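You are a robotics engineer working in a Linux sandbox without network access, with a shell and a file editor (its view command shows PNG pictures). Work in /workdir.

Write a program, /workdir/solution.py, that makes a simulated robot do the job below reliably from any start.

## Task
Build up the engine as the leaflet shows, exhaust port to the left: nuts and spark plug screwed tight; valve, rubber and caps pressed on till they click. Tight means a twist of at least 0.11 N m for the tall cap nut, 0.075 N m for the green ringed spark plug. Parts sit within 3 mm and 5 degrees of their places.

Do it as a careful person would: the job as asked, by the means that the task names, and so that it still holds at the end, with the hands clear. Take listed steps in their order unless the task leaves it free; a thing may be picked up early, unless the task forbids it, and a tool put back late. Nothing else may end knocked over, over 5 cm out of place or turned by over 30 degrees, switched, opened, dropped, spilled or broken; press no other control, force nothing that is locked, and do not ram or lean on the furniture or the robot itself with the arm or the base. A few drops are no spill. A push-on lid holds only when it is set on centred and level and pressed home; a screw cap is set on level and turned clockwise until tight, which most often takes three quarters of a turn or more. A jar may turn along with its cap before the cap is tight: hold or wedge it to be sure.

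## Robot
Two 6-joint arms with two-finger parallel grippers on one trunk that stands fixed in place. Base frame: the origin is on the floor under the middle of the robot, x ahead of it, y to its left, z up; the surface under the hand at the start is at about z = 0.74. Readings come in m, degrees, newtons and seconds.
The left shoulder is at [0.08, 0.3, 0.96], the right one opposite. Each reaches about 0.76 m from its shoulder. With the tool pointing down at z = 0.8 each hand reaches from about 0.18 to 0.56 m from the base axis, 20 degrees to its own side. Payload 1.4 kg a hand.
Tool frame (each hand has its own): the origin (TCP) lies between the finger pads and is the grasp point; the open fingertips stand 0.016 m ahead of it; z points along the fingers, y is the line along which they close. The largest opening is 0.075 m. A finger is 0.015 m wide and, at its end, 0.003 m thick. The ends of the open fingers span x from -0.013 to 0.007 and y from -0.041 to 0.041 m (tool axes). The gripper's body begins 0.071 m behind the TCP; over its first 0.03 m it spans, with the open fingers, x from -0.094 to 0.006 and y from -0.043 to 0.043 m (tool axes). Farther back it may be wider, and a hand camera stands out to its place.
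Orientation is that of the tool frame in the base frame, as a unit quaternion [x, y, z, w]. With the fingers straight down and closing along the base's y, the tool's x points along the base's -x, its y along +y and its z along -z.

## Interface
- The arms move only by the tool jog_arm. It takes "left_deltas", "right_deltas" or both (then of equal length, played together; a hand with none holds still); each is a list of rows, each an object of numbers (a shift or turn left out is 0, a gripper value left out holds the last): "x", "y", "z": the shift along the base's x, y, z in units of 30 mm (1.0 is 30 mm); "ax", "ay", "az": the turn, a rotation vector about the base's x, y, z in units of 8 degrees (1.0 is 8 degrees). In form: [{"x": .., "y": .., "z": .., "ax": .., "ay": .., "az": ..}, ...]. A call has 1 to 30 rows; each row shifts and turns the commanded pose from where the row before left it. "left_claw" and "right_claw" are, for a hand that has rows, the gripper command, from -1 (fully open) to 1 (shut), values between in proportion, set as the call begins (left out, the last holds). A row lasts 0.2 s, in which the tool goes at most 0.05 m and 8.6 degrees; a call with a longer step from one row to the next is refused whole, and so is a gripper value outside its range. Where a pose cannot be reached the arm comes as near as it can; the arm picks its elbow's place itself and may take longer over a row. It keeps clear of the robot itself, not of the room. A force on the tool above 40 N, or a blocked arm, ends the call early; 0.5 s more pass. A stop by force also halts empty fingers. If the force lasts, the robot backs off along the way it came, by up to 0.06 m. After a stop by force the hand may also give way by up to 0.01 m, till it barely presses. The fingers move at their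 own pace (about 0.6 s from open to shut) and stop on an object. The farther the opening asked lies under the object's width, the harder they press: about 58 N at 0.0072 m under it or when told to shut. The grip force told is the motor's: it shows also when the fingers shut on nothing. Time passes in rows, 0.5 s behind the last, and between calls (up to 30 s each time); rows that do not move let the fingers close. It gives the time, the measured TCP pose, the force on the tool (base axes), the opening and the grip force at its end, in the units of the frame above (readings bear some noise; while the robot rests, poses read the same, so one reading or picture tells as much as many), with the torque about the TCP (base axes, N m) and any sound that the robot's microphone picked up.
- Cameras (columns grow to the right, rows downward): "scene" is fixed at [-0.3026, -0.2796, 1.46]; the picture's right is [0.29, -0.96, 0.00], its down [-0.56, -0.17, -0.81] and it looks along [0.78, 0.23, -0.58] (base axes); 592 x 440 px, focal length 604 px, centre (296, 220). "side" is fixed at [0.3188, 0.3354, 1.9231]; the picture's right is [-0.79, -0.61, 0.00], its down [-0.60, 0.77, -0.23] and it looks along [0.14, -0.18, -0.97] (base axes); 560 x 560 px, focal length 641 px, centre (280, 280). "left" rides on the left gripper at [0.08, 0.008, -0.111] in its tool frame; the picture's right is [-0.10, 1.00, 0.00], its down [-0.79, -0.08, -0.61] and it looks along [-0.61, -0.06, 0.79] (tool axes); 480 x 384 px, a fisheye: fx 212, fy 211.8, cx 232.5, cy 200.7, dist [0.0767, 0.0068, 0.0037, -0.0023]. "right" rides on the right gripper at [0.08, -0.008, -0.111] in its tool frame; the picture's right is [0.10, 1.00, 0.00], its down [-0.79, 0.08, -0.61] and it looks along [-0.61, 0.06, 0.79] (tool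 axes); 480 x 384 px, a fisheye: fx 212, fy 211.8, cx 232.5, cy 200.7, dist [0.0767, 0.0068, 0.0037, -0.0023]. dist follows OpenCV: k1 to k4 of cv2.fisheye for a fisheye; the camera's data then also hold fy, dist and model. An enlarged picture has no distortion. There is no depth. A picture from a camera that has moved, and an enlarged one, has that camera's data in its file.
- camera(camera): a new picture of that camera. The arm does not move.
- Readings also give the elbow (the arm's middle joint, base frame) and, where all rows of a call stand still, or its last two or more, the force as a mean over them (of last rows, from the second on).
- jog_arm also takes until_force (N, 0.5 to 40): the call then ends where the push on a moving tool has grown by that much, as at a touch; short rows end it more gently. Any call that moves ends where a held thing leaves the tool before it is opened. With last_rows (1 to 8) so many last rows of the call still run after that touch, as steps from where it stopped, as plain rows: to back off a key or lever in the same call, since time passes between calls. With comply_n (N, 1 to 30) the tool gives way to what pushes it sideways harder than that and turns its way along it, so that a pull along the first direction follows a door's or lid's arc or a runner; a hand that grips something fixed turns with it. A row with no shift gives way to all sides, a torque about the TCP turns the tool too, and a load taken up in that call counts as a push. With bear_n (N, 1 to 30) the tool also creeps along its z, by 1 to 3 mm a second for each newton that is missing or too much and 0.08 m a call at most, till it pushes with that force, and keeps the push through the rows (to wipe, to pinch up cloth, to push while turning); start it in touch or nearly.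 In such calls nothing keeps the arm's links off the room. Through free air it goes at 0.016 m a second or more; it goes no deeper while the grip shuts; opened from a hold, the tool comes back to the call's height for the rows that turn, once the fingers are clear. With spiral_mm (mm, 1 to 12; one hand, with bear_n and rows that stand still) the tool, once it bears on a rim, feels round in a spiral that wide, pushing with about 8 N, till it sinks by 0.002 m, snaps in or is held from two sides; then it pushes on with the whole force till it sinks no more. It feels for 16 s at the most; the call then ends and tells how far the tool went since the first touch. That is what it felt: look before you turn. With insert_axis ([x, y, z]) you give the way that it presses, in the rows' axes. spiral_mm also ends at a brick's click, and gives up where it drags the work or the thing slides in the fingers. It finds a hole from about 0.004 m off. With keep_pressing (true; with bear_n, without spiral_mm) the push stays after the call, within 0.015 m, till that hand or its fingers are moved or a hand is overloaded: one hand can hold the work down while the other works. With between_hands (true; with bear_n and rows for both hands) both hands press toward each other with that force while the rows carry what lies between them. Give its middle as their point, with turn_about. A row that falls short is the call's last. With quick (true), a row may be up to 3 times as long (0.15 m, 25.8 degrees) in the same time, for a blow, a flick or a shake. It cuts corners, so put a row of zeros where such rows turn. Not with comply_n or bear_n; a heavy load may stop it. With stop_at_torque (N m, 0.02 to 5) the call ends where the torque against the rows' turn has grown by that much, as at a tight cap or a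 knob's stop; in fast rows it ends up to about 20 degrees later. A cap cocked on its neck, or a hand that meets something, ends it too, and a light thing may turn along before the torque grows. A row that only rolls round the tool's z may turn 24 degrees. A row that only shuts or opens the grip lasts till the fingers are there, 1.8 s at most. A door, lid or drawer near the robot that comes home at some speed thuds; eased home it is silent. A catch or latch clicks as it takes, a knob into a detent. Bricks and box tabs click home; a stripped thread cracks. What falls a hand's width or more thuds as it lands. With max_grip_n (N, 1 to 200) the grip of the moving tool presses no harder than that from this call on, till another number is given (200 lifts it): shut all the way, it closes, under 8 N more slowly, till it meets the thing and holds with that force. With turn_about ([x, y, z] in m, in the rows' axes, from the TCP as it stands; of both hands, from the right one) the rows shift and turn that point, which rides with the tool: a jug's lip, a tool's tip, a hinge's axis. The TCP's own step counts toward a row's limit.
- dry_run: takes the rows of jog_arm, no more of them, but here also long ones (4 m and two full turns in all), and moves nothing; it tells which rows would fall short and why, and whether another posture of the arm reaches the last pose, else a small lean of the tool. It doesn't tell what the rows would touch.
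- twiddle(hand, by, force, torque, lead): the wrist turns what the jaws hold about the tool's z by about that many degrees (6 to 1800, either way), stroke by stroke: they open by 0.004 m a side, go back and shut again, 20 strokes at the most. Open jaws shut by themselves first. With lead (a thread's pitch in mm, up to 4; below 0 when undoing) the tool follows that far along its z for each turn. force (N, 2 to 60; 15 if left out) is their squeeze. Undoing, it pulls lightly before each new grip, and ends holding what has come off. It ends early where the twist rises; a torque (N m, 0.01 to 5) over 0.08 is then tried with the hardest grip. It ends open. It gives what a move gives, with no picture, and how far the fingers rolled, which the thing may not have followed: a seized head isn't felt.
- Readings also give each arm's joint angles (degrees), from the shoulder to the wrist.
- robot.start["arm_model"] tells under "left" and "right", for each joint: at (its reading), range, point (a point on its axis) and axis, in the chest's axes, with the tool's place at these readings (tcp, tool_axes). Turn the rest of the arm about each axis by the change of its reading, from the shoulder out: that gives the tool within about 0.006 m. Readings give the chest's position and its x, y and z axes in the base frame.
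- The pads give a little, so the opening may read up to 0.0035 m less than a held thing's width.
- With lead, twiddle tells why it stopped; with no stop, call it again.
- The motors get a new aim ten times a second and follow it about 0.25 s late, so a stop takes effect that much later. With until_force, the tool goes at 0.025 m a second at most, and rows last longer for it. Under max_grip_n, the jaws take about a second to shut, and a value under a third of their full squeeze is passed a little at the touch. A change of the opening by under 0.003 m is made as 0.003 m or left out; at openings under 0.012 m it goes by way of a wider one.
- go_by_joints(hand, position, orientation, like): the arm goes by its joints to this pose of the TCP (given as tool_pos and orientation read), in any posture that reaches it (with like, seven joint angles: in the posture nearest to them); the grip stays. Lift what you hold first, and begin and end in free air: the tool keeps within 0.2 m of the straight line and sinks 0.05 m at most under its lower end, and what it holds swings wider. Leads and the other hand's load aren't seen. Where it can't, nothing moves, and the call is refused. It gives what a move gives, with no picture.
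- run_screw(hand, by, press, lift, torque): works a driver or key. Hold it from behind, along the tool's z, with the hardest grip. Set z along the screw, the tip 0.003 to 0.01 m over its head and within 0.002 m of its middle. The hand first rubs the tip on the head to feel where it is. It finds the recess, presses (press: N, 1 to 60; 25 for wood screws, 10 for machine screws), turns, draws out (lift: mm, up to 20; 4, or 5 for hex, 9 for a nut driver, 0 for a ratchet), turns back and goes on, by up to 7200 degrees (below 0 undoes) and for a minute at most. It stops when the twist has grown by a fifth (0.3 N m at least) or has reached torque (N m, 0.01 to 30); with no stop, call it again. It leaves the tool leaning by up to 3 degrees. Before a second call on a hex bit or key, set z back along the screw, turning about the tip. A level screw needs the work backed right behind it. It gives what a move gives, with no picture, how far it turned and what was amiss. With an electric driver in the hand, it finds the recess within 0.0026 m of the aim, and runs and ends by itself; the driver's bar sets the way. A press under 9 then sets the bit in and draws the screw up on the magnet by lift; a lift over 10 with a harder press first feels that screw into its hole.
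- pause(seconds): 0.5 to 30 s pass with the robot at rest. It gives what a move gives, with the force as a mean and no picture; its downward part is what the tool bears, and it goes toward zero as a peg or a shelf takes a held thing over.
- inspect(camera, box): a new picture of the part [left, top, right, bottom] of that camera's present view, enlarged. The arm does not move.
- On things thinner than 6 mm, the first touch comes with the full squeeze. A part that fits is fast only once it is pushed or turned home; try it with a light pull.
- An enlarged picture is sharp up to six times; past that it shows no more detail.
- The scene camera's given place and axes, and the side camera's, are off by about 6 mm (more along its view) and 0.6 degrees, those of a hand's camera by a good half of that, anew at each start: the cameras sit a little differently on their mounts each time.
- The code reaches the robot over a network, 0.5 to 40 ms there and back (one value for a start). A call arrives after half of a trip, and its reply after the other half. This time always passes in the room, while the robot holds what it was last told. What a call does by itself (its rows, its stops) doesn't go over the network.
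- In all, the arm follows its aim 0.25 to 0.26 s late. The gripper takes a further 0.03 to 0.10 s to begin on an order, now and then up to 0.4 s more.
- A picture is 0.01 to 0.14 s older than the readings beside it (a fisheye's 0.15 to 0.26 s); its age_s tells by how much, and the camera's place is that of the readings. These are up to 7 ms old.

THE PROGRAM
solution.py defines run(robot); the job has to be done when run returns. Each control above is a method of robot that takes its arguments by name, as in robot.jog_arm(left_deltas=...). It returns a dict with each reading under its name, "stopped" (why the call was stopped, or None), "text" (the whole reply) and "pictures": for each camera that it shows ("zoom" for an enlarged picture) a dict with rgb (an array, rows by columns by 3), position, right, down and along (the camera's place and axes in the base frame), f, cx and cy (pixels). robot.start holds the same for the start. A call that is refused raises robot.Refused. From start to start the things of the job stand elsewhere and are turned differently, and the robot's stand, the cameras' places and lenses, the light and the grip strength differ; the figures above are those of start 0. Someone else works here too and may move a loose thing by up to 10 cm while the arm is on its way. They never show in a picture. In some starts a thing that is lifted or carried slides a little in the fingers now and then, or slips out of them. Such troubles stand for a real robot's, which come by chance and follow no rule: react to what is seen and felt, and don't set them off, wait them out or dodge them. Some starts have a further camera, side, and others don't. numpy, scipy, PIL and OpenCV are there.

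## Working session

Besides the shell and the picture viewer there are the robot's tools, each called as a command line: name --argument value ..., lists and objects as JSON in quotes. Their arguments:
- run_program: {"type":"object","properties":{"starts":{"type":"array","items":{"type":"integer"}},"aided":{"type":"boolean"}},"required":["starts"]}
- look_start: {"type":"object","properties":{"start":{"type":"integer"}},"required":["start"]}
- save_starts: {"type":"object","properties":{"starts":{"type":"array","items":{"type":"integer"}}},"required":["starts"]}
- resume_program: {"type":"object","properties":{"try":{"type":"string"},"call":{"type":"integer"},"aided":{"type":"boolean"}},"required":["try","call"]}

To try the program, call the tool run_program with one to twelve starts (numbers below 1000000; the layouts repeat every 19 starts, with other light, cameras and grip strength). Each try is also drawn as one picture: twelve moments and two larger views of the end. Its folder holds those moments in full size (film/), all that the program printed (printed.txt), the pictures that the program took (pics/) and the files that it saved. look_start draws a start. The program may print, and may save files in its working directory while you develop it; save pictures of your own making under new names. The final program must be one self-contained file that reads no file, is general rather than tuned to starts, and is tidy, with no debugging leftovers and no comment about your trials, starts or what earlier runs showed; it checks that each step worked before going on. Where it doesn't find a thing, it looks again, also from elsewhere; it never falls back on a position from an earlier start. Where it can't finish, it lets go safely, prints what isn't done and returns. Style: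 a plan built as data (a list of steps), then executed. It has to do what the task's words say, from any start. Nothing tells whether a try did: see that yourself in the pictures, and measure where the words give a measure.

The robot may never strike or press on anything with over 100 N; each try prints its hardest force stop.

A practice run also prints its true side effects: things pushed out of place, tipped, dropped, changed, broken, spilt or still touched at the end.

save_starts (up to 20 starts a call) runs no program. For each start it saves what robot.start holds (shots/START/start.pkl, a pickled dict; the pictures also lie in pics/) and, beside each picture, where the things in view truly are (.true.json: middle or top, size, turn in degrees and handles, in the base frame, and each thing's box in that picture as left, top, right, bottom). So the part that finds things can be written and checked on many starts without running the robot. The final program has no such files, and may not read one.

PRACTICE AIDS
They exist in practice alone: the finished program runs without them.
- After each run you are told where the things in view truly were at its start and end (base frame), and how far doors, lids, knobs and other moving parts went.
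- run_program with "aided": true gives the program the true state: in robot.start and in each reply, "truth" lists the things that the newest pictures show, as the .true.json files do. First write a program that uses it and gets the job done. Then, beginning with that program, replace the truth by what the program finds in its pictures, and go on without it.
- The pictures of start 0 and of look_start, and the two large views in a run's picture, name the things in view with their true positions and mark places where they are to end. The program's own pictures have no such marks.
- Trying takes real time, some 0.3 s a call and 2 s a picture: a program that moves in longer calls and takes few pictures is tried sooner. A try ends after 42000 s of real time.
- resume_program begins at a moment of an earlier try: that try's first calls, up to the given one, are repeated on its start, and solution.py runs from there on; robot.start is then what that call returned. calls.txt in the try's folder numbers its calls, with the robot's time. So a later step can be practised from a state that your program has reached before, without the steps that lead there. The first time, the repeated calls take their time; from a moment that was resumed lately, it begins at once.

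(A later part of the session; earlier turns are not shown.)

```bash
cd /workdir; cat src/f_start.py src/gs_survey.py; cat dev/sv.py dev/harness.py dev/off.py dev/build.py dev/sub.py dev/exp20.py
```

```text
# ---------------------------------------------------------------- getting one's bearings

def tint(rgb):
    """Redness, yellowness and brightness, all as logarithms."""
    r, g, b = np.moveaxis(np.log(np.asarray(rgb, np.float32) + 8), -1, 0)
    return np.stack([r - g, g - b, (r + g + b) / 3], -1)


def lock(view, engine, frame, covers=(), turn_by=8, reach=24):
    """Find a badly known frame that carries the camera by the engine's edges. Gives the match."""
    start, results = frame.T.copy(), []
    ray = unit(engine.centre() - view.eye())
    motions = [about(view.eye(), rot(ray * a * DEG)) for a in range(-turn_by, turn_by + 1, 2)]
    for _, motion, glance in guesses(view, engine, covers, motions, reach, 5, keep=2):
        frame.T = start.copy()
        move_frame(frame, inv(glance @ motion))
        fit([(view, engine)], [frame], covers, reach=12 * MM)
        match, count = fit([(view, engine)], [frame], covers, 5 * MM)[0]
        results.append((match * min(count / 150, 1), frame.T.copy(), frame.spread))
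    match, frame.T, frame.spread = max(results, key=lambda result: result[0])
    return match


def spot_engine(view):
    """The engine, found by its red plate, and how well it matches."""
    cell = 4 * MM
    grid = np.stack(np.broadcast_arrays(np.arange(0.15, 0.95, cell)[None], np.arange(-0.7, 0.7, cell)[:, None], TABLE), -1)
    colour = tint(cv2.remap(view.soft, view.project(grid).astype(np.float32), None, cv2.INTER_LINEAR))
    red = ((colour[..., 0] > 0.5) & (colour[..., 1] < 0.5 * colour[..., 0])).astype(np.uint8)
    red = cv2.morphologyEx(red, cv2.MORPH_OPEN, np.ones((2, 2), np.uint8))
    blobs = cv2.connectedComponents(cv2.dilate(red, np.ones((9, 9), np.uint8)))[1] * red
    sizes = np.bincount(blobs.ravel(), minlength=2)
    best, shape = (None, 0.0), engine_shape()
    for number in 1 + np.argsort(-sizes[1:])[:3]:
        if sizes[number] < 100:
            break
        points = grid[blobs == number]
        middle = (points.min(0) + points.max(0)) / 2
        tries = []
        for yaw in np.arange(-200, 21, 5) * DEG:
            body = Body("engine", shape, pose(middle - 0.055 * compass(yaw), rot(Z * yaw)))
            tries.append(guesses(view, body, [], [np.eye(4)], 16, 4)[0] + (body,))
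        for _, _, glance, body in sorted(tries, key=lambda item: -item[0])[:3]:
            body.T[:3, 3] = view.on_level(view.project(apply(glance, body.T[:3, 3])), TABLE)
            start = body.doubt((0.05, 0.05, 0.02), (0.05, 0.05, 0.2)).T.copy()
            fit([(view, body)], [body], reach=15 * MM)
            match, count = fit([(view, body)], [body], reach=7 * MM)[0]
            if match * min(count / 150, 1) > best[1] and norm(body.T[:3, 3] - start[:3, 3]) < 0.08:
                best = body, match * min(count / 150, 1)
        if best[1] > 0.6:
            break
    return best


def find_mount(arm):
    """Find how the camera sits on the hand from the look of the fingers."""
    camera, pairs = Frame(arm.mount).doubt(3 * MM, 0.3 * DEG), []
    for opening in (0.07, 0.03):
        arm.jaws(opening, rows=3)
        view = arm.picture(apply(arm.hand.T, [0, 0, -0.015]), 0.075)
        view.frame, camera.parent = camera, None
        for finger in arm.fingers:
            pairs.append((view, Body("finger", finger.shape, finger.T)))
        view.covers = [Body("palm", PALM, np.eye(4), halo=3 * MM)]
    fit(pairs, [camera], reach=6 * MM)
    if min(match for match, _ in fit(pairs, [camera])) < 0.4:
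        return False
    arm.mount = camera.T
    return True


BENCH = (-0.57, -0.255), (0.55, 0.44)


def unknown_shape():
    """The space that is kept out of till the things on the bench have been seen."""
    s = Shape(50)
    s.box((-600, -260, 0), (600, 450, 190), "grey")
    s.solid([(x, y, z) for x in (-560, 130) for y, z in ((100, 0), (250, 380), (450, 380), (450, 0))], "grey")
    return s.finish()


class Eyes:
    """What the two hand cameras find out about the arms and the engine."""

    def __init__(self, robot):
        self.robot, self.room = robot, Room()
        self.arms = [Arm(robot, side, self.room) for side in ("left", "right")]
        self.arms[0].other, self.arms[1].other = self.arms[::-1]
        self.engine, self.sightings = None, []

    def place(self, x, y, z=0.0):
        """A point given in mm in the engine's frame."""
        return apply(self.engine.T, np.array([x, y, z]) * MM)

    def set_engine(self, engine):
        """Stand the engine level on the bench; the bench's walls go with it."""
        engine.T = pose((*engine.T[:2, 3], TABLE), rot(Z * heading(engine.T[:3, 0])))
        self.engine = self.room.engine = engine
        right, back = engine.T[:3, 0], engine.T[:3, 1]
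        self.room.walls = np.array([np.r_[right, -right @ apply(engine.T, (*BENCH[0], 0))],
                                    np.r_[-back, back @ apply(engine.T, (*BENCH[1], 0))]])

    def wide_views(self):
        for arm in self.arms:
            yield arm.picture(np.array([0.48, 0.3 * arm.linkage.foot[1], TABLE]), 0.24)
        for name, picture in self.robot.start["pictures"].items():
            if name not in ("left", "right"):
                twice = {key: 2 * picture[key] for key in ("f", "cx", "cy")}
                twice["rgb"] = cv2.resize(picture["rgb"], None, fx=2, fy=2, interpolation=cv2.INTER_CUBIC)
                axes = rot(rotvec(np.c_[picture["right"], picture["down"], picture["along"]]))
                yield View(twice, Frame(pose(picture["position"], axes)))
        for swivel in (25, 0, 50, -20):
            for arm in self.arms:
                yaw = -math.copysign(swivel * DEG, arm.linkage.foot[1])
                spot = arm.linkage.foot * [1, 1, 0] + 0.28 * compass(yaw) + 1.06 * Z
                arm.travel(arm.postures(pose(spot, stance(yaw, 20 * DEG)))[0], rest=3)
                yield arm.picture(spot * [1, 1, 0] + 0.15 * compass(yaw) + TABLE * Z, 0.24)
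                arm.park()

    def find_engine(self):
        best = None, 0.0
        for count, view in enumerate(self.wide_views()):
            best = max(best, spot_engine(view), key=lambda found: found[1])
            if best[1] > 0.8 or (best[1] > 0.7 and count > 2):
                return best[0]
        if best[1] < 0.5:
            raise Trouble("the engine is not to be seen")
        return best[0]

    def covers(self, arm):
        """What may hide things from an arm's camera."""
        return [body for body in self.room.bodies if body.name != "unknown"] + arm.other.cover()

    def sight(self, arm, rough=False):
        """Take a picture of the engine and learn from it where the hand is. Tells whether that worked."""
        view = arm.picture(self.place(45, 0, 80), 0.15)
        arm.hand.doubt(0.03 if rough else 0.004, 0.08 if rough else 0.02)
        match = lock(view, self.engine, arm.hand, self.covers(arm), *((8, 24) if rough else (0, 8)))
        if match < 0.7:
            arm.read(arm.reply)
            return False
        self.sightings.append((arm.linkage, arm.q, arm.slack, inv(self.engine.T) @ arm.hand.T, arm.hand.spread / 8))
        return True

    def study(self, arm, views=7):
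        """Look at the engine from postures that tell most about the arm's errors."""
        target, done = self.place(45, 0, 70), 0
        for _ in range(2 * views):
            postures = arm.viewpoints(target, (0.27, 0.36), (35, 90))[0]
            postures = postures[thinned(len(postures), 150)]
            doubts = []
            for q in postures:
                influence = arm.linkage.influence(q, np.zeros(6))[1] * np.array([1, 1, 1, 0.15, 0.15, 0.15])[:, None]
                doubts.append(math.log(np.trace(influence @ arm.linkage.spread @ influence.T))
                              - (0.35 if done else 3) * norm((q - arm.q) * JOINT_COST))
            for q in postures[np.argsort(doubts)[::-1]]:
                if norm(q - arm.q) > 0.3 and arm.free(q[None]) > 0.025 and (done > 1 or arm.linkage.true(q)[2][2, 3] > 1.01):
                    arm.travel(q, rest=3)
                    break
            if self.sight(arm, rough=done < 3):
                done += 1
                calibrate(self.sightings, self.engine, True)
                self.set_engine(self.engine)
                arm.read(arm.reply)
            if done == views:
                return
        if done < 4:
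            raise Trouble(f"the {arm.side} camera does not make out the engine")

    def get_bearings(self):
        """Lift the hands, find the engine and learn the errors of the arms and cameras."""
        for arm in self.arms:
            arm.glide(pose(arm.hand.T[:3, 3] + [-0.01, 0, 0.13], stance(0.0, 8 * DEG)), step=0.03)
            if not find_mount(arm):
                arm.glide(shifted(arm.hand.T, [-0.04, 0, 0.02]), step=0.03)
                find_mount(arm)
            arm.jaws(0.06)
        self.set_engine(self.find_engine())
        self.room.bodies = [self.engine, Body("unknown", unknown_shape(), np.eye(4), self.engine)]
        for arm in self.arms:
            arm.other.park()
            self.study(arm)




# ---------------------------------------------------------------- finding the things on the bench

class Survey(Eyes):
    """Looking over the bench."""

    def bench_cells(self):
        grid = np.array(list(itertools.product(np.arange(-0.54, 0.53, 0.025), np.arange(-0.25, 0.33, 0.025))))
        cells = apply(self.engine.T, level(grid, 0.01))
        return cells[(cells[:, 0] > 0.17) & (self.engine.shape.distance(level(grid, 0.014)) > 0.003)]

    def scan(self, cells, times, far=(0.33, 0.45)):
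        """Stop by stop, the pictures that show each of these points from so many places."""
        wanted, tries = np.full(len(cells), times), np.zeros(len(cells))
        apart = np.linalg.norm(cells[:, None] - cells, axis=2)
        for _ in range(7 * times):
            worth = wanted * (tries < times)
            if worth.sum() < max(len(cells) / 60, 1):
                return
            chosen = np.argmax((apart < 0.2) @ worth * (worth > 0))
            target = cells[chosen]
            tries[apart[chosen] < 0.06] += 1
            arm = min(self.arms, key=lambda one: norm(one.linkage.foot - target))
            arm.other.park()
            covers = self.covers(arm)
            if not arm.face(target, far, (45, 90), sees=lambda eye: unhidden(eye, target[None], covers)[0]):
                continue
            views = [arm.picture(target, 0.3)]
            way = views[0].eye() - cells
            local = apply(inv(views[0].frame.world()), cells)
            todo = (wanted > 0) & (np.linalg.norm(way, axis=1) < 0.55) & (unit(way)[:, 2] > 0.6)
            todo &= np.all(np.abs(local[:, :2]) < local[:, 2:] * [1.3, 1.0], axis=1)
            todo[todo] = unhidden(views[0].eye(), cells[todo], covers + views[0].covers)
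            while todo.any() and len(views) < 9:
                gain = (apart < 0.1) @ (todo * 1.0) * todo
                if gain.max() < 6 and len(views) > 1:
                    break
                views.append(arm.picture(cells[todo & (apart[gain.argmax()] < 0.1)].mean(0), 0.11))
                shown = todo & views[-1].inside(views[-1].project(cells), 25)
                wanted[shown] -= 1
                todo[shown], todo[gain.argmax()] = False, False
            yield views
from off import *
boot('lay9.py');G.pop('upgrade')
import __main__
src=open('/workdir/dev/lib.py').read();exec(src[src.index('def unpack'):],G)
def load(n):
    d=f'{"046" if n<10 else "047"}_start{n}';f=max(glob.glob(f'/workdir/runs/{d}/ck_*'),key=lambda f:float(f.split('ck_')[1].split('_')[0]))
    e=ck(d+'/'+os.path.basename(f),n);views=[G['unpack'](x) for x in pickle.load(open(f'/workdir/runs/{d}/views.pkl','rb'))]
    for v in views: v.wide=v.d['wide'];v.arm=e.arms[v.d['side']=='right']
    return e,views
import pickle,time,traceback,glob,os,sys
np.set_printoptions(precision=2,suppress=True,linewidth=170)
QUIET=set()
def trace(tag,*a):
    if tag.strip() not in QUIET: print(tag,*[f'{x:.2f}' if isinstance(x,float) else x for x in a])
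def record(tag,arm,path):
    with open('moves.pkl','ab') as f: pickle.dump((tag,arm.side,path[-4:],arm.q,arm.aim,arm.linkage.weight(arm.q),arm.load.name if arm.load else None,np.r_[arm.reply[arm.side+'_ft_force'],arm.reply[arm.side+'_ft_torque']]),f)
class Counted:
    def __init__(s,robot): s.robot=robot;s.start=robot.start;s.Refused=robot.Refused;s.n=0;s.last=robot.start;s.log=[]
    def __getattr__(s,k):
        f=getattr(s.robot,k)
        def call(**a):
            s.n+=1;r=f(**a)
            if 't' in r: s.last=r
            with open('replies.txt','a') as o: o.write(f"{s.n} {k} {({x:(len(y) if x.endswith('deltas') else y) for x,y in a.items()})} stopped={r.get('stopped')} | "+' / '.join(l for l in r['text'].split('\n') if not l.startswith(('left_','right_','chest')))+'\n')
            return r
        return call
def _named():
    g={k:v for k,v in globals().items() if isinstance(v,(type,Shape)) or callable(v) and getattr(v,'__module__',None)==__name__ or type(v).__name__=='Kind'}
    for k,v in list(g.items()):
        if type(v).__name__=='Kind': g[k+'.shape']=v.shape
    g.update({f'F{k}':v for k,v in FINGERS.items()})
    return g
def checkpoint(state,label=''):
    names={id(v):k for k,v in _named().items()};names[id(ROBOT)]='ROBOT'
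    class P(pickle.Pickler):
        def persistent_id(s,o): return names.get(id(o))
    r=ROBOT.last
    with open(f"ck_{r['t']:.1f}_{ROBOT.n}.pkl",'wb') as f:
        pickle.dump((np.r_[r['left_tool_pos'],r['right_tool_pos']],ROBOT.n),f);P(f).dump(state)
    print(f"CK call {ROBOT.n} t {r['t']:.0f} cpu {time.process_time():.0f} {label}")
def load_ck(path,robot=None):
    names=_named();names['ROBOT']=robot
    class U(pickle.Unpickler):
        def persistent_load(s,k): return names[k]
    with open(path,'rb') as f:
        n=pickle.load(f)[1];return U(f).load(),n
def restore():
    r=ROBOT.start
    if r['t']==0: return None
    here=np.r_[r['left_tool_pos'],r['right_tool_pos']]
    files=[f for f in sorted(glob.glob("/workdir/runs/*/ck_*.pkl"),reverse=True) if abs(float(f.split('ck_')[1].split('_')[0])-r['t'])<3+r['t']*.01]
    best=min(files,key=lambda f:round(norm(pickle.load(open(f,'rb'))[0]-here)*1000+.2*abs(float(f.split('ck_')[1].split('_')[0])-r['t']),1))
    state,ROBOT.n=load_ck(best,ROBOT);print('resumed',best,r['t'],(pickle.load(open(best,'rb'))[0]-here)*1000)
    if 'upgrade' in globals(): upgrade(state)
    for a in state.arms: a.read(r)
    return state
def pack(view,**kw):
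    a=view.arm
    return dict(rgb=cv2.imencode('.png',view.rgb)[1],f=view.f,cx=view.centre[0]+.5,cy=view.centre[1]+.5,hand=view.frame.parent.T.copy(),mount=view.frame.T.copy(),
        side=a.side,opening=a.opening,q=a.q.copy(),oq=a.other.q.copy(),ohand=a.other.hand.T.copy(),oopening=a.other.opening,**kw)
def show(view,bodies,name='',covers=()):
    im=(255*(view.rgb[...,::-1]/255.)**(1/1.3)).astype(np.uint8).copy()
    for k,b in enumerate(bodies):
        n,p,a=visible(view,b,covers,250,border=0)
        for u,v in view.project(apply(b.world(),p)): cv2.circle(im,(int(round(u*4)),int(round(v*4))),3,[(0,255,0),(255,255,0),(255,0,255),(0,255,255)][k%4],-1,cv2.LINE_AA,2)
    cv2.putText(im,f'{ROBOT.n} {name}',(4,14),0,.5,(0,255,255),1);cv2.imwrite(f'v{ROBOT.n:04d}_{len(glob.glob(f"v{ROBOT.n:04d}*"))}.jpg',im)
def run(robot):
    global ROBOT
    ROBOT=Counted(robot);out=sys.stdout;sys.stdout=open('log.txt','w',buffering=1)
    global STATE
    STATE=restore()
    try: script(ROBOT,STATE)
    except Exception:
        traceback.print_exc(file=sys.stdout)
        if STATE is not None: checkpoint(STATE,'crash')
    sys.stdout.close();sys.stdout=out;print(''.join(open('log.txt').readlines()[-3:])[-400:])
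import glob,sys,os,pickle
os.environ['OMP_NUM_THREADS']='1'
import __main__
G=__main__.__dict__
def boot(*extra):
    for f in sorted(glob.glob('/workdir/src/[a-z]*_*.py'))+['/workdir/dev/harness.py']+['/workdir/dev/'+x for x in extra]: exec(compile(open(f).read(),f,'exec'),G)
class Fake:
    class Refused(Exception): pass
    n=0
    def __init__(s,n=9): s.start=pickle.load(open(f'/workdir/shots/{n}/start.pkl','rb'))
def ck(pattern,n=9):
    G['ROBOT']=Fake(n);e=G['load_ck'](sorted(glob.glob(f'/workdir/runs/{pattern}'))[-1],G['ROBOT'])[0];G.get('upgrade',id)(e);return e
def why(arm,q,opening,skip=()):
    np=G['np'];hand=G['carried'](arm.linkage.true(q)[2],G['hand_balls'](opening)).reshape(-1,4);limbs=arm.limb_balls(q)[...,3:,:].reshape(-1,4);out=[]
    for b in arm.room.bodies+[arm.room.trunk]:
        if b in skip: continue
        for nm,B in (('hand',hand),('limb',limbs)):
            d=b.shape.distance(G['apply'](G['inv'](b.world()),B[:,:3]))-B[:,3];k=d.argmin()
            if d[k]<.005: out.append((b.name,nm,round(float(d[k])*1000,1),(G['hand_balls'](opening)[k%len(G['hand_balls'](opening))]*1000).round() if nm=='hand' else k))
    return out
def explain(arm,part,T,rise=.04):
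    np=G['np'];s=G['Station'](arm,part,part.T,.035,True);t=G['Station'](arm,part,T,rise,False)
    ok=np.isfinite(s.costs).any(1)&np.isfinite(t.costs).any(1);print(part.name,arm.side,'reach src',np.isfinite(s.costs).sum(),'dst',np.isfinite(t.costs).sum(),'both',ok.sum())
    for h in np.flatnonzero(ok)[:14]:
        print(' hold',h,'lean %.0f'%(G['angle'](part.kind.holds[h][:3,2],-G['Z'])/G['DEG']))
        for nm,st in (('src',s),('dst',t)):
            for sp in np.flatnonzero(np.isfinite(st.costs[h]))[:2]: print('    ',nm,sp,why(arm,st.q[h,sp],part.kind.widths[h]+.006,[part]))
import sys,glob
parts=sorted(glob.glob('/workdir/src/[a-z]*_*.py'))
s=''.join(open(f).read() for f in parts)
for f in sys.argv[1:]: s+='\n'+open(f).read()
compile(s,'solution.py','exec')
open('/workdir/solution.py','w').write(s)
def sub(path,a,b,n=1):
    path='/workdir/'+path;s=open(path).read();assert s.count(a)>=1,(path,a);open(path,'w').write(s.replace(a,b) if n==0 else s.replace(a,b,n))
def cut(path,a,b,new):
    path='/workdir/'+path;s=open(path).read();i=s.index(a);j=s.index(b,i+1) if b else len(s);open(path,'w').write(s[:i]+new+s[j:])
def script(robot,e):
    global STATE
    e=STATE=Hands(robot);e.get_bearings();print('bearings',robot.last['t'],len(e.sightings),time.process_time());checkpoint(e,'bearings')
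    out=[]
    for k,views in enumerate(e.scan(e.bench_cells(),2)): out+=[pack(v,stop=k,wide=v is views[0]) for v in views]
    pickle.dump(out,open('views.pkl','wb'));print('stops',k+1,'views',len(out));checkpoint(e,'scanned')
```

```bash
cd /workdir; cat src/g_parts.py
```

```text
# ---------------------------------------------------------------- the parts, and how they may be held

def pinch(centre, across, width, reach, leans, cost=0.0):
    """Holds that close along a line through a part (mm), with the fingertips reaching so far past it.

    A lean is the tool's angle from the part's axis; above zero the hand's camera is on the low side."""
    holds = []
    for lean in leans:
        R = stance(heading(across) - math.pi / 2, lean * DEG)
        position = np.array(centre) - R @ [-0.3 * reach, 0, 16 - reach]
        holds.append((pose(position * MM, R), width * MM, cost))
    return holds


def wall_pinch(bore, outside, top, depth, sides, leans):
    """Holds with one finger in a bore and one outside, their lowest corner so deep under the top (mm)."""
    holds = []
    blade = np.vstack([[(FINGER_EDGE, 0, -59), (FINGER_EDGE, 0, 16)], np.c_[FINGER[:, 1], 0 * FINGER[:, 1], FINGER[:, 0]]])
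    for side, way, lean in itertools.product(sides, (1, -1), leans):
        out = compass(side * DEG)
        R = stance(heading(way * out) - math.pi / 2, lean * DEG)
        along, z = blade @ R.T @ np.cross(out, Z), blade @ R[2]
        low = z.argmin()
        rim = z[low] + depth
        ends = [np.interp(rim, z[part], along[part]) for part in (slice(low, None, -1), slice(low, None))]
        inner = math.sqrt(bore ** 2 - ((ends[0] - ends[1]) / 2) ** 2)
        position = out * (inner + outside) / 2 - np.cross(out, Z) * np.mean(ends) + Z * (top - rim)
        holds.append((pose(position * MM, R), (outside - inner) * MM, abs(lean - 20) / 60))
    return holds


def lying(radius, middle, roll=0.0, slant=0.0):
    """A part on its side, with its middle over the origin."""
    return pose((0, 0, radius * MM), rot(Y * (90 + slant) * DEG) @ rot(Z * roll * DEG)) @ pose((0, 0, -middle * MM))


UPRIGHT = np.eye(4)


def upside_down(height):
    return pose((0, 0, height * MM), rot(X * math.pi))


MARGINS = (7 * MM, 4.5 * MM, 3 * MM)


class Kind:
    """A sort of part. Its frame has z up as it sits in the engine, and the origin at its lower end."""

    def __init__(self, name, shape, order, holds, grip, rests, weight=0.0):
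        self.name, self.shape, self.order, self.grip, self.rests, self.weight = name, shape, order, grip, rests, weight
        self.spins = poses_of(np.zeros(3), turns(2, np.arange(order or 24) * 2 * math.pi / (order or 24)))
        self.holds, self.widths, self.costs = (np.array(column) for column in zip(*holds))
        balls = hand_balls(self.widths.min() + 2 * MARGINS[-1])
        ways = np.array([rot(X * a) @ (x, 0, z) for a in (-0.5, -0.1, 0.1, 0.5) for x, z in polygon(1.0, 72)])
        self.extremes = balls[np.unique((ways @ balls[:, :3].T + balls[:, 3]).argmax(1))]


ANY_LEAN = range(-96, 102, 6)
STEEP = range(-24, 66, 6)

OIL_CAP = Kind("oil cap", oil_cap_shape(), 0, pinch((0, 0, 17), Y, 26, 5, range(-176, 181, 8)), 40,
               [UPRIGHT, upside_down(24.2), lying(13, 16)])
VALVE = Kind("valve", valve_shape(), 2,
             pinch((0, 0, 30.5), Y, 48, 4, ANY_LEAN) + pinch((0, 0, 30.5), X, 44, 4, ANY_LEAN, 0.3)
             + [hold for a in range(0, 180, 15) for hold in pinch((0, 0, 41), compass(a * DEG), 26, 3, STEEP, 0.5)],
             40, [UPRIGHT])
RUBBER = Kind("rubber", rubber_shape(), 0, pinch((0, 0, 21), Y, 36.7, 7, ANY_LEAN), 30,
              [UPRIGHT, upside_down(30), lying(18.3, 15)])
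DOWEL = Kind("dowel", dowel_shape(), 0, pinch((0, 0, 10.5), Y, 10, 4.5, ANY_LEAN), 40, [UPRIGHT, lying(5, 8)])
BASE_GASKET = Kind("base gasket", gasket_shape(86, 26.6, 5.4, "green"), 4,
                   wall_pinch(26.6, 43, 0.75, 5.5, [0], STEEP), 20, [UPRIGHT])
BARREL = Kind("barrel", barrel_shape(), 1, wall_pinch(21.2, 47, 74, 13, [0, 90, 180, 270], STEEP), 200, [UPRIGHT], 6.3)
HEAD_GASKET = Kind("head gasket", gasket_shape(80, 22, 4, "copper"), 4,
                   wall_pinch(22, 40, 0.75, 5.5, [0], STEEP), 20, [UPRIGHT])
HEAD = Kind("head", head_shape(), 2, pinch((0, 0, 27), X, 33.2, 9, STEEP), 200, [UPRIGHT], 3.0)
WASHER = Kind("washer", washer_shape(), 0, pinch((0, 0, 1.25), Y, 16, 3.5, STEEP), 40, [UPRIGHT])
NUT = Kind("nut", nut_shape(), 0, pinch((0, 0, 19), Y, 15, 3.5, ANY_LEAN), 40, [UPRIGHT, lying(6.5, 13, 30)])
PLUG = Kind("plug", plug_shape(), 0, pinch((0, 0, 46), Y, 12, 5, ANY_LEAN), 200, [lying(10.3, 35, 30)])
PLUG_CAP = Kind("plug cap", plug_cap_shape(), 0, pinch((0, 0, 27), Y, 21, 5, ANY_LEAN), 40, [UPRIGHT, lying(10.5, 23)])


Thread = collections.namedtuple("Thread", "height opening grip twist")
NUT_THREAD = Thread(21, 0.024, 22, 0.11)
PLUG_THREAD = Thread(48, 0.024, 30, 0.075)


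class Part(Body):
    fuzz = 0.8

    def __init__(self, kind, T):
        super().__init__(kind.name, kind.shape, T)
        self.kind, self.fitted = kind, False

    def place(self, T):
        self.T = T.copy() if self.parent is None else inv(self.parent.world()) @ T

    def like(self, T):
        """Its pose, but spun like another pose if it is round."""
        own = self.world()
        return own if self.kind.order else pose(own[:3, 3], swing(T[:3, 2], own[:3, 2]) @ T[:3, :3])

    def spun(self, motions):
        """These motions, and for a six-sided part also those that spin it."""
        T = self.world()
        spins = (0, 15, 30, 45) if self.kind in (NUT, PLUG) else (0,)
        return [motion @ about(T[:3, 3], rot(T[:3, 2] * a * DEG)) for motion in motions for a in spins]

    def hand_over(self, parent):
        self.T = self.world() if parent is None else inv(parent.world()) @ self.world()
        self.parent = parent


# ---------------------------------------------------------------- planning a move

HOVER = 0.035
REGRASP_COST = 2.5


def exit_way(T):
    """The most upward way in the plane of the fingers."""
    return unit(Z - T[..., 2:3, 1] * T[..., :3, 1])


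class Station:
    """The ways in which one arm can hold a part at one pose, and what each costs."""

    def __init__(self, arm, part, T, rise=HOVER, taking=True, extra=None, skip=()):
        self.arm, self.kind, self.T, self.taking, self.skip = arm, part.kind, T, taking, [part, *skip]
        kind = part.kind
        self.poses = T @ kind.spins[None] @ kind.holds[:, None]
        self.rise = rise * exit_way(self.poses)
        self.costs, self.q = np.full(self.poses.shape[:2], np.inf), np.zeros(self.poses.shape[:2] + (6,))
        self.openings = np.zeros(self.costs.shape)
        low = (self.poses[..., 2, :3] @ kind.extremes[:, :3].T - kind.extremes[:, 3]).min(-1) + self.poses[..., 2, 3] - TABLE
        able = (low > 0.3 * MM) & (np.abs(self.poses[..., 2, 1]) < 0.6)
        poses = self.poses[able]
        q, room = arm.linkage.readings(poses)
        room = np.minimum(room, arm.linkage.readings(poses_of(poses[:, :3, 3] + self.rise[able], poses[:, :3, :3]))[1])
        cost = (2 * np.exp(-np.maximum(room, 0) / (8 * DEG)) + np.exp(-low[able] / (1.5 * MM)) + 0.1 * (q[:, 5] / 1.5) ** 2
                + 0.15 * (q[:, 4] - math.pi / 2) ** 2 + 6 * poses[:, 2, 1] ** 2 + (0 if extra is None else extra(poses)))
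        self.q[able], self.costs[able] = q, np.where(room > 2 * DEG, cost, np.inf)
        self.costs += kind.costs[:, None] / 2

    def check(self, hold, spin):
        """Add what the things round about cost."""
        T, best = self.poses[hold, spin], np.inf
        path = self.arm.linkage.readings(np.array([shifted(T, k * self.rise[hold, spin]) for k in (0, 0.3, 1)]))[0]
        shut = self.arm.room.clearance(carried(T, hand_balls(self.kind.widths[hold])), self.skip, table=False)
        for margin in MARGINS if self.taking else MARGINS[-1:]:
            opening = min(self.kind.widths[hold] + 2 * margin, MOST_OPEN)
            balls = carried(T, hand_balls(opening))
            least = min(shut, self.arm.clearance(path, opening, self.skip, table=False))
            if least > 0.3 * MM and (balls[:, 2] - balls[:, 3]).min() > TABLE + 0.3 * MM:
                cost = 2 * math.exp(-least / (2.5 * MM)) + self.taking * (MARGINS[0] - margin) * 120
                if cost < best:
                    best, self.openings[hold, spin] = cost, opening
            if least > 6 * MM or least < -6 * MM:
                break
        self.costs[hold, spin] += best
        self.openings[hold, spin] = max(self.openings[hold, spin], MM)

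    def confirm(self, hold):
        """Check the best spin for a hold against the things round about. Tells whether it already was."""
        spin = int(self.costs[hold].argmin())
        known = self.openings[hold, spin] > 0
        if not known:
            self.check(hold, spin)
        return known


def best_touch(arms, poses, costs, opening, skip, rise=HOVER):
    """The arm and the pose, out of these, that are the best for reaching something with the empty hand."""
    options = []
    for arm in arms:
        q, room = arm.linkage.readings(poses)
        above, more = arm.linkage.readings(poses_of(poses[:, :3, 3] + rise * exit_way(poses), poses[:, :3, :3]))
        room = np.minimum(room, more)
        cost = costs + 2 * np.exp(-np.maximum(room, 0) / (8 * DEG)) + 0.1 * (q[:, 5] / 1.5) ** 2
        options += [(cost[k], arm, poses[k], np.linspace(q[k], above[k], 3)) for k in np.flatnonzero(room > 2 * DEG)]
    best = np.inf, None, None
    for cost, arm, T, path in sorted(options, key=lambda option: option[0]):
        if cost > best[0]:
            break
        least = arm.clearance(path, opening, skip)
        if least > 0.3 * MM and cost + 2 * math.exp(-least / (2.5 * MM)) < best[0]:
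            best = cost + 2 * math.exp(-least / (2.5 * MM)), arm, T
    return best[1:]


class Move:
    """One arm's way to take a part at one station and to put it down at another."""

    def __init__(self, source, target, hold):
        self.arm, self.final, self.width = source.arm, not target.taking, source.kind.widths[hold]
        first, second = (int(station.costs[hold].argmin()) for station in (source, target))
        self.grasp, self.opening = inv(source.T) @ source.poses[hold, first], source.openings[hold, first]
        self.centre = (source.kind.spins[first] @ source.kind.holds[hold])[:3, 3]
        self.goal = target.poses[hold, second] @ inv(self.grasp)


def free_spots(room, arms, part, count=11):
    """Places on the bench, within easy reach and apart from each other, where a part may be put down."""
    grid = np.array(list(itertools.product(*(np.arange(a + 0.05, b - 0.05, 0.02) for a, b in zip(*BENCH)))))
    points = apply(room.engine.T, level(grid, 0))
    free = np.min([points @ wall[:3] + wall[3] for wall in room.walls] + [grid[:, 1] - BENCH[0][1]], axis=0)
    for body in room.bodies:
        if body is not part:
            hull = ConvexHull(apply(body.world(), body.shape.corners)[:, :2]).equations
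            free = np.minimum(free, (points[:, :2] @ hull[:, :2].T + hull[:, 2]).max(1))
    free -= part.shape.radius * 0.85
    reaches = np.sort([np.linalg.norm((points - arm.linkage.foot)[:, :2], axis=1) for arm in arms], axis=0)
    worth = np.minimum(free, 0.05) / 0.05 - (np.abs(reaches[0] - 0.4) / 0.17) ** 2 + 0.5 * (reaches[-1] < 0.55)
    worth[(free < 0.008) | (points[:, 0] < 0.2 + part.shape.radius) | (reaches[0] > 0.62)] = -np.inf
    spots = []
    while len(spots) < count and worth.max() > -np.inf:
        spots.append((points[worth.argmax()], free[worth.argmax()]))
        worth[np.linalg.norm(points - spots[-1][0], axis=1) < 0.065] = -np.inf
    return spots


def stopovers(room, arms, part):
    """Poses in which a part may rest between two holds, each with its cost."""
    for spot, free in free_spots(room, arms, part):
        for rest in part.kind.rests:
            order = part.kind.order if abs(rest[2, 2]) > 0.99 else 1
            for yaw in np.arange(0, 360 / order, 30) if order else [0]:
                yield pose(spot, rot(Z * yaw * DEG)) @ rest, REGRASP_COST + 2 * math.exp(-free / 0.015)


def cheapest_way(stations, tolls, goals, most):
    """The cheapest chain of moves from the first station of an arm to its goal, and its cost."""
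    costs = np.array([[station.costs.min(1) for station in row] for row in stations])
    while True:
        rested, layers, ends = np.r_[0, np.full(len(tolls) - 1, np.inf)], [], []
        for _ in range(most):
            taken = rested[:, None] + costs
            put = (taken.min(1)[:, None] + costs).transpose(1, 0, 2).reshape(len(tolls), -1)
            ends.append(taken.min(1) + [goal.costs.min(1) for goal in goals])
            layers.append((taken.argmin(1), put.argmin(1)))
            rested = put.min(1) + tolls
        if np.min(ends) == np.inf:
            return [], np.inf
        last, side, hold = np.unravel_index(np.argmin(ends), np.shape(ends))
        target, chain, sure = goals[side], [], True
        for layer in range(last, -1, -1):
            node = layers[layer][0][side, hold]
            chain.insert(0, (stations[side][node], target, hold))
            sure &= stations[side][node].confirm(hold) & target.confirm(hold)
            costs[side, node, hold] = stations[side][node].costs[hold].min()
            if target in stations[side]:
                costs[side, stations[side].index(target), hold] = target.costs[hold].min()
            if layer:
                side, hold = divmod(layers[layer - 1][1][node], costs.shape[2])
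                target = stations[side][node]
        if sure:
            return [Move(*link) for link in chain], float(np.min(ends))


def plan_moves(arms, part, goals):
    """The moves that bring a part to a goal: at once if that is easy, else by putting it down on the way."""
    stations = [[Station(arm, part, part.T)] for arm in arms]
    moves, cost = cheapest_way(stations, [np.inf], goals, 1)
    if cost > REGRASP_COST + 1.5:
        stops = list(stopovers(arms[0].room, arms, part))
        for arm, row in zip(arms, stations):
            row += [Station(arm, part, T) for T, _ in stops]
        moves, cost = cheapest_way(stations, [np.inf] + [toll for _, toll in stops], goals, 4)
    return moves, cost
```

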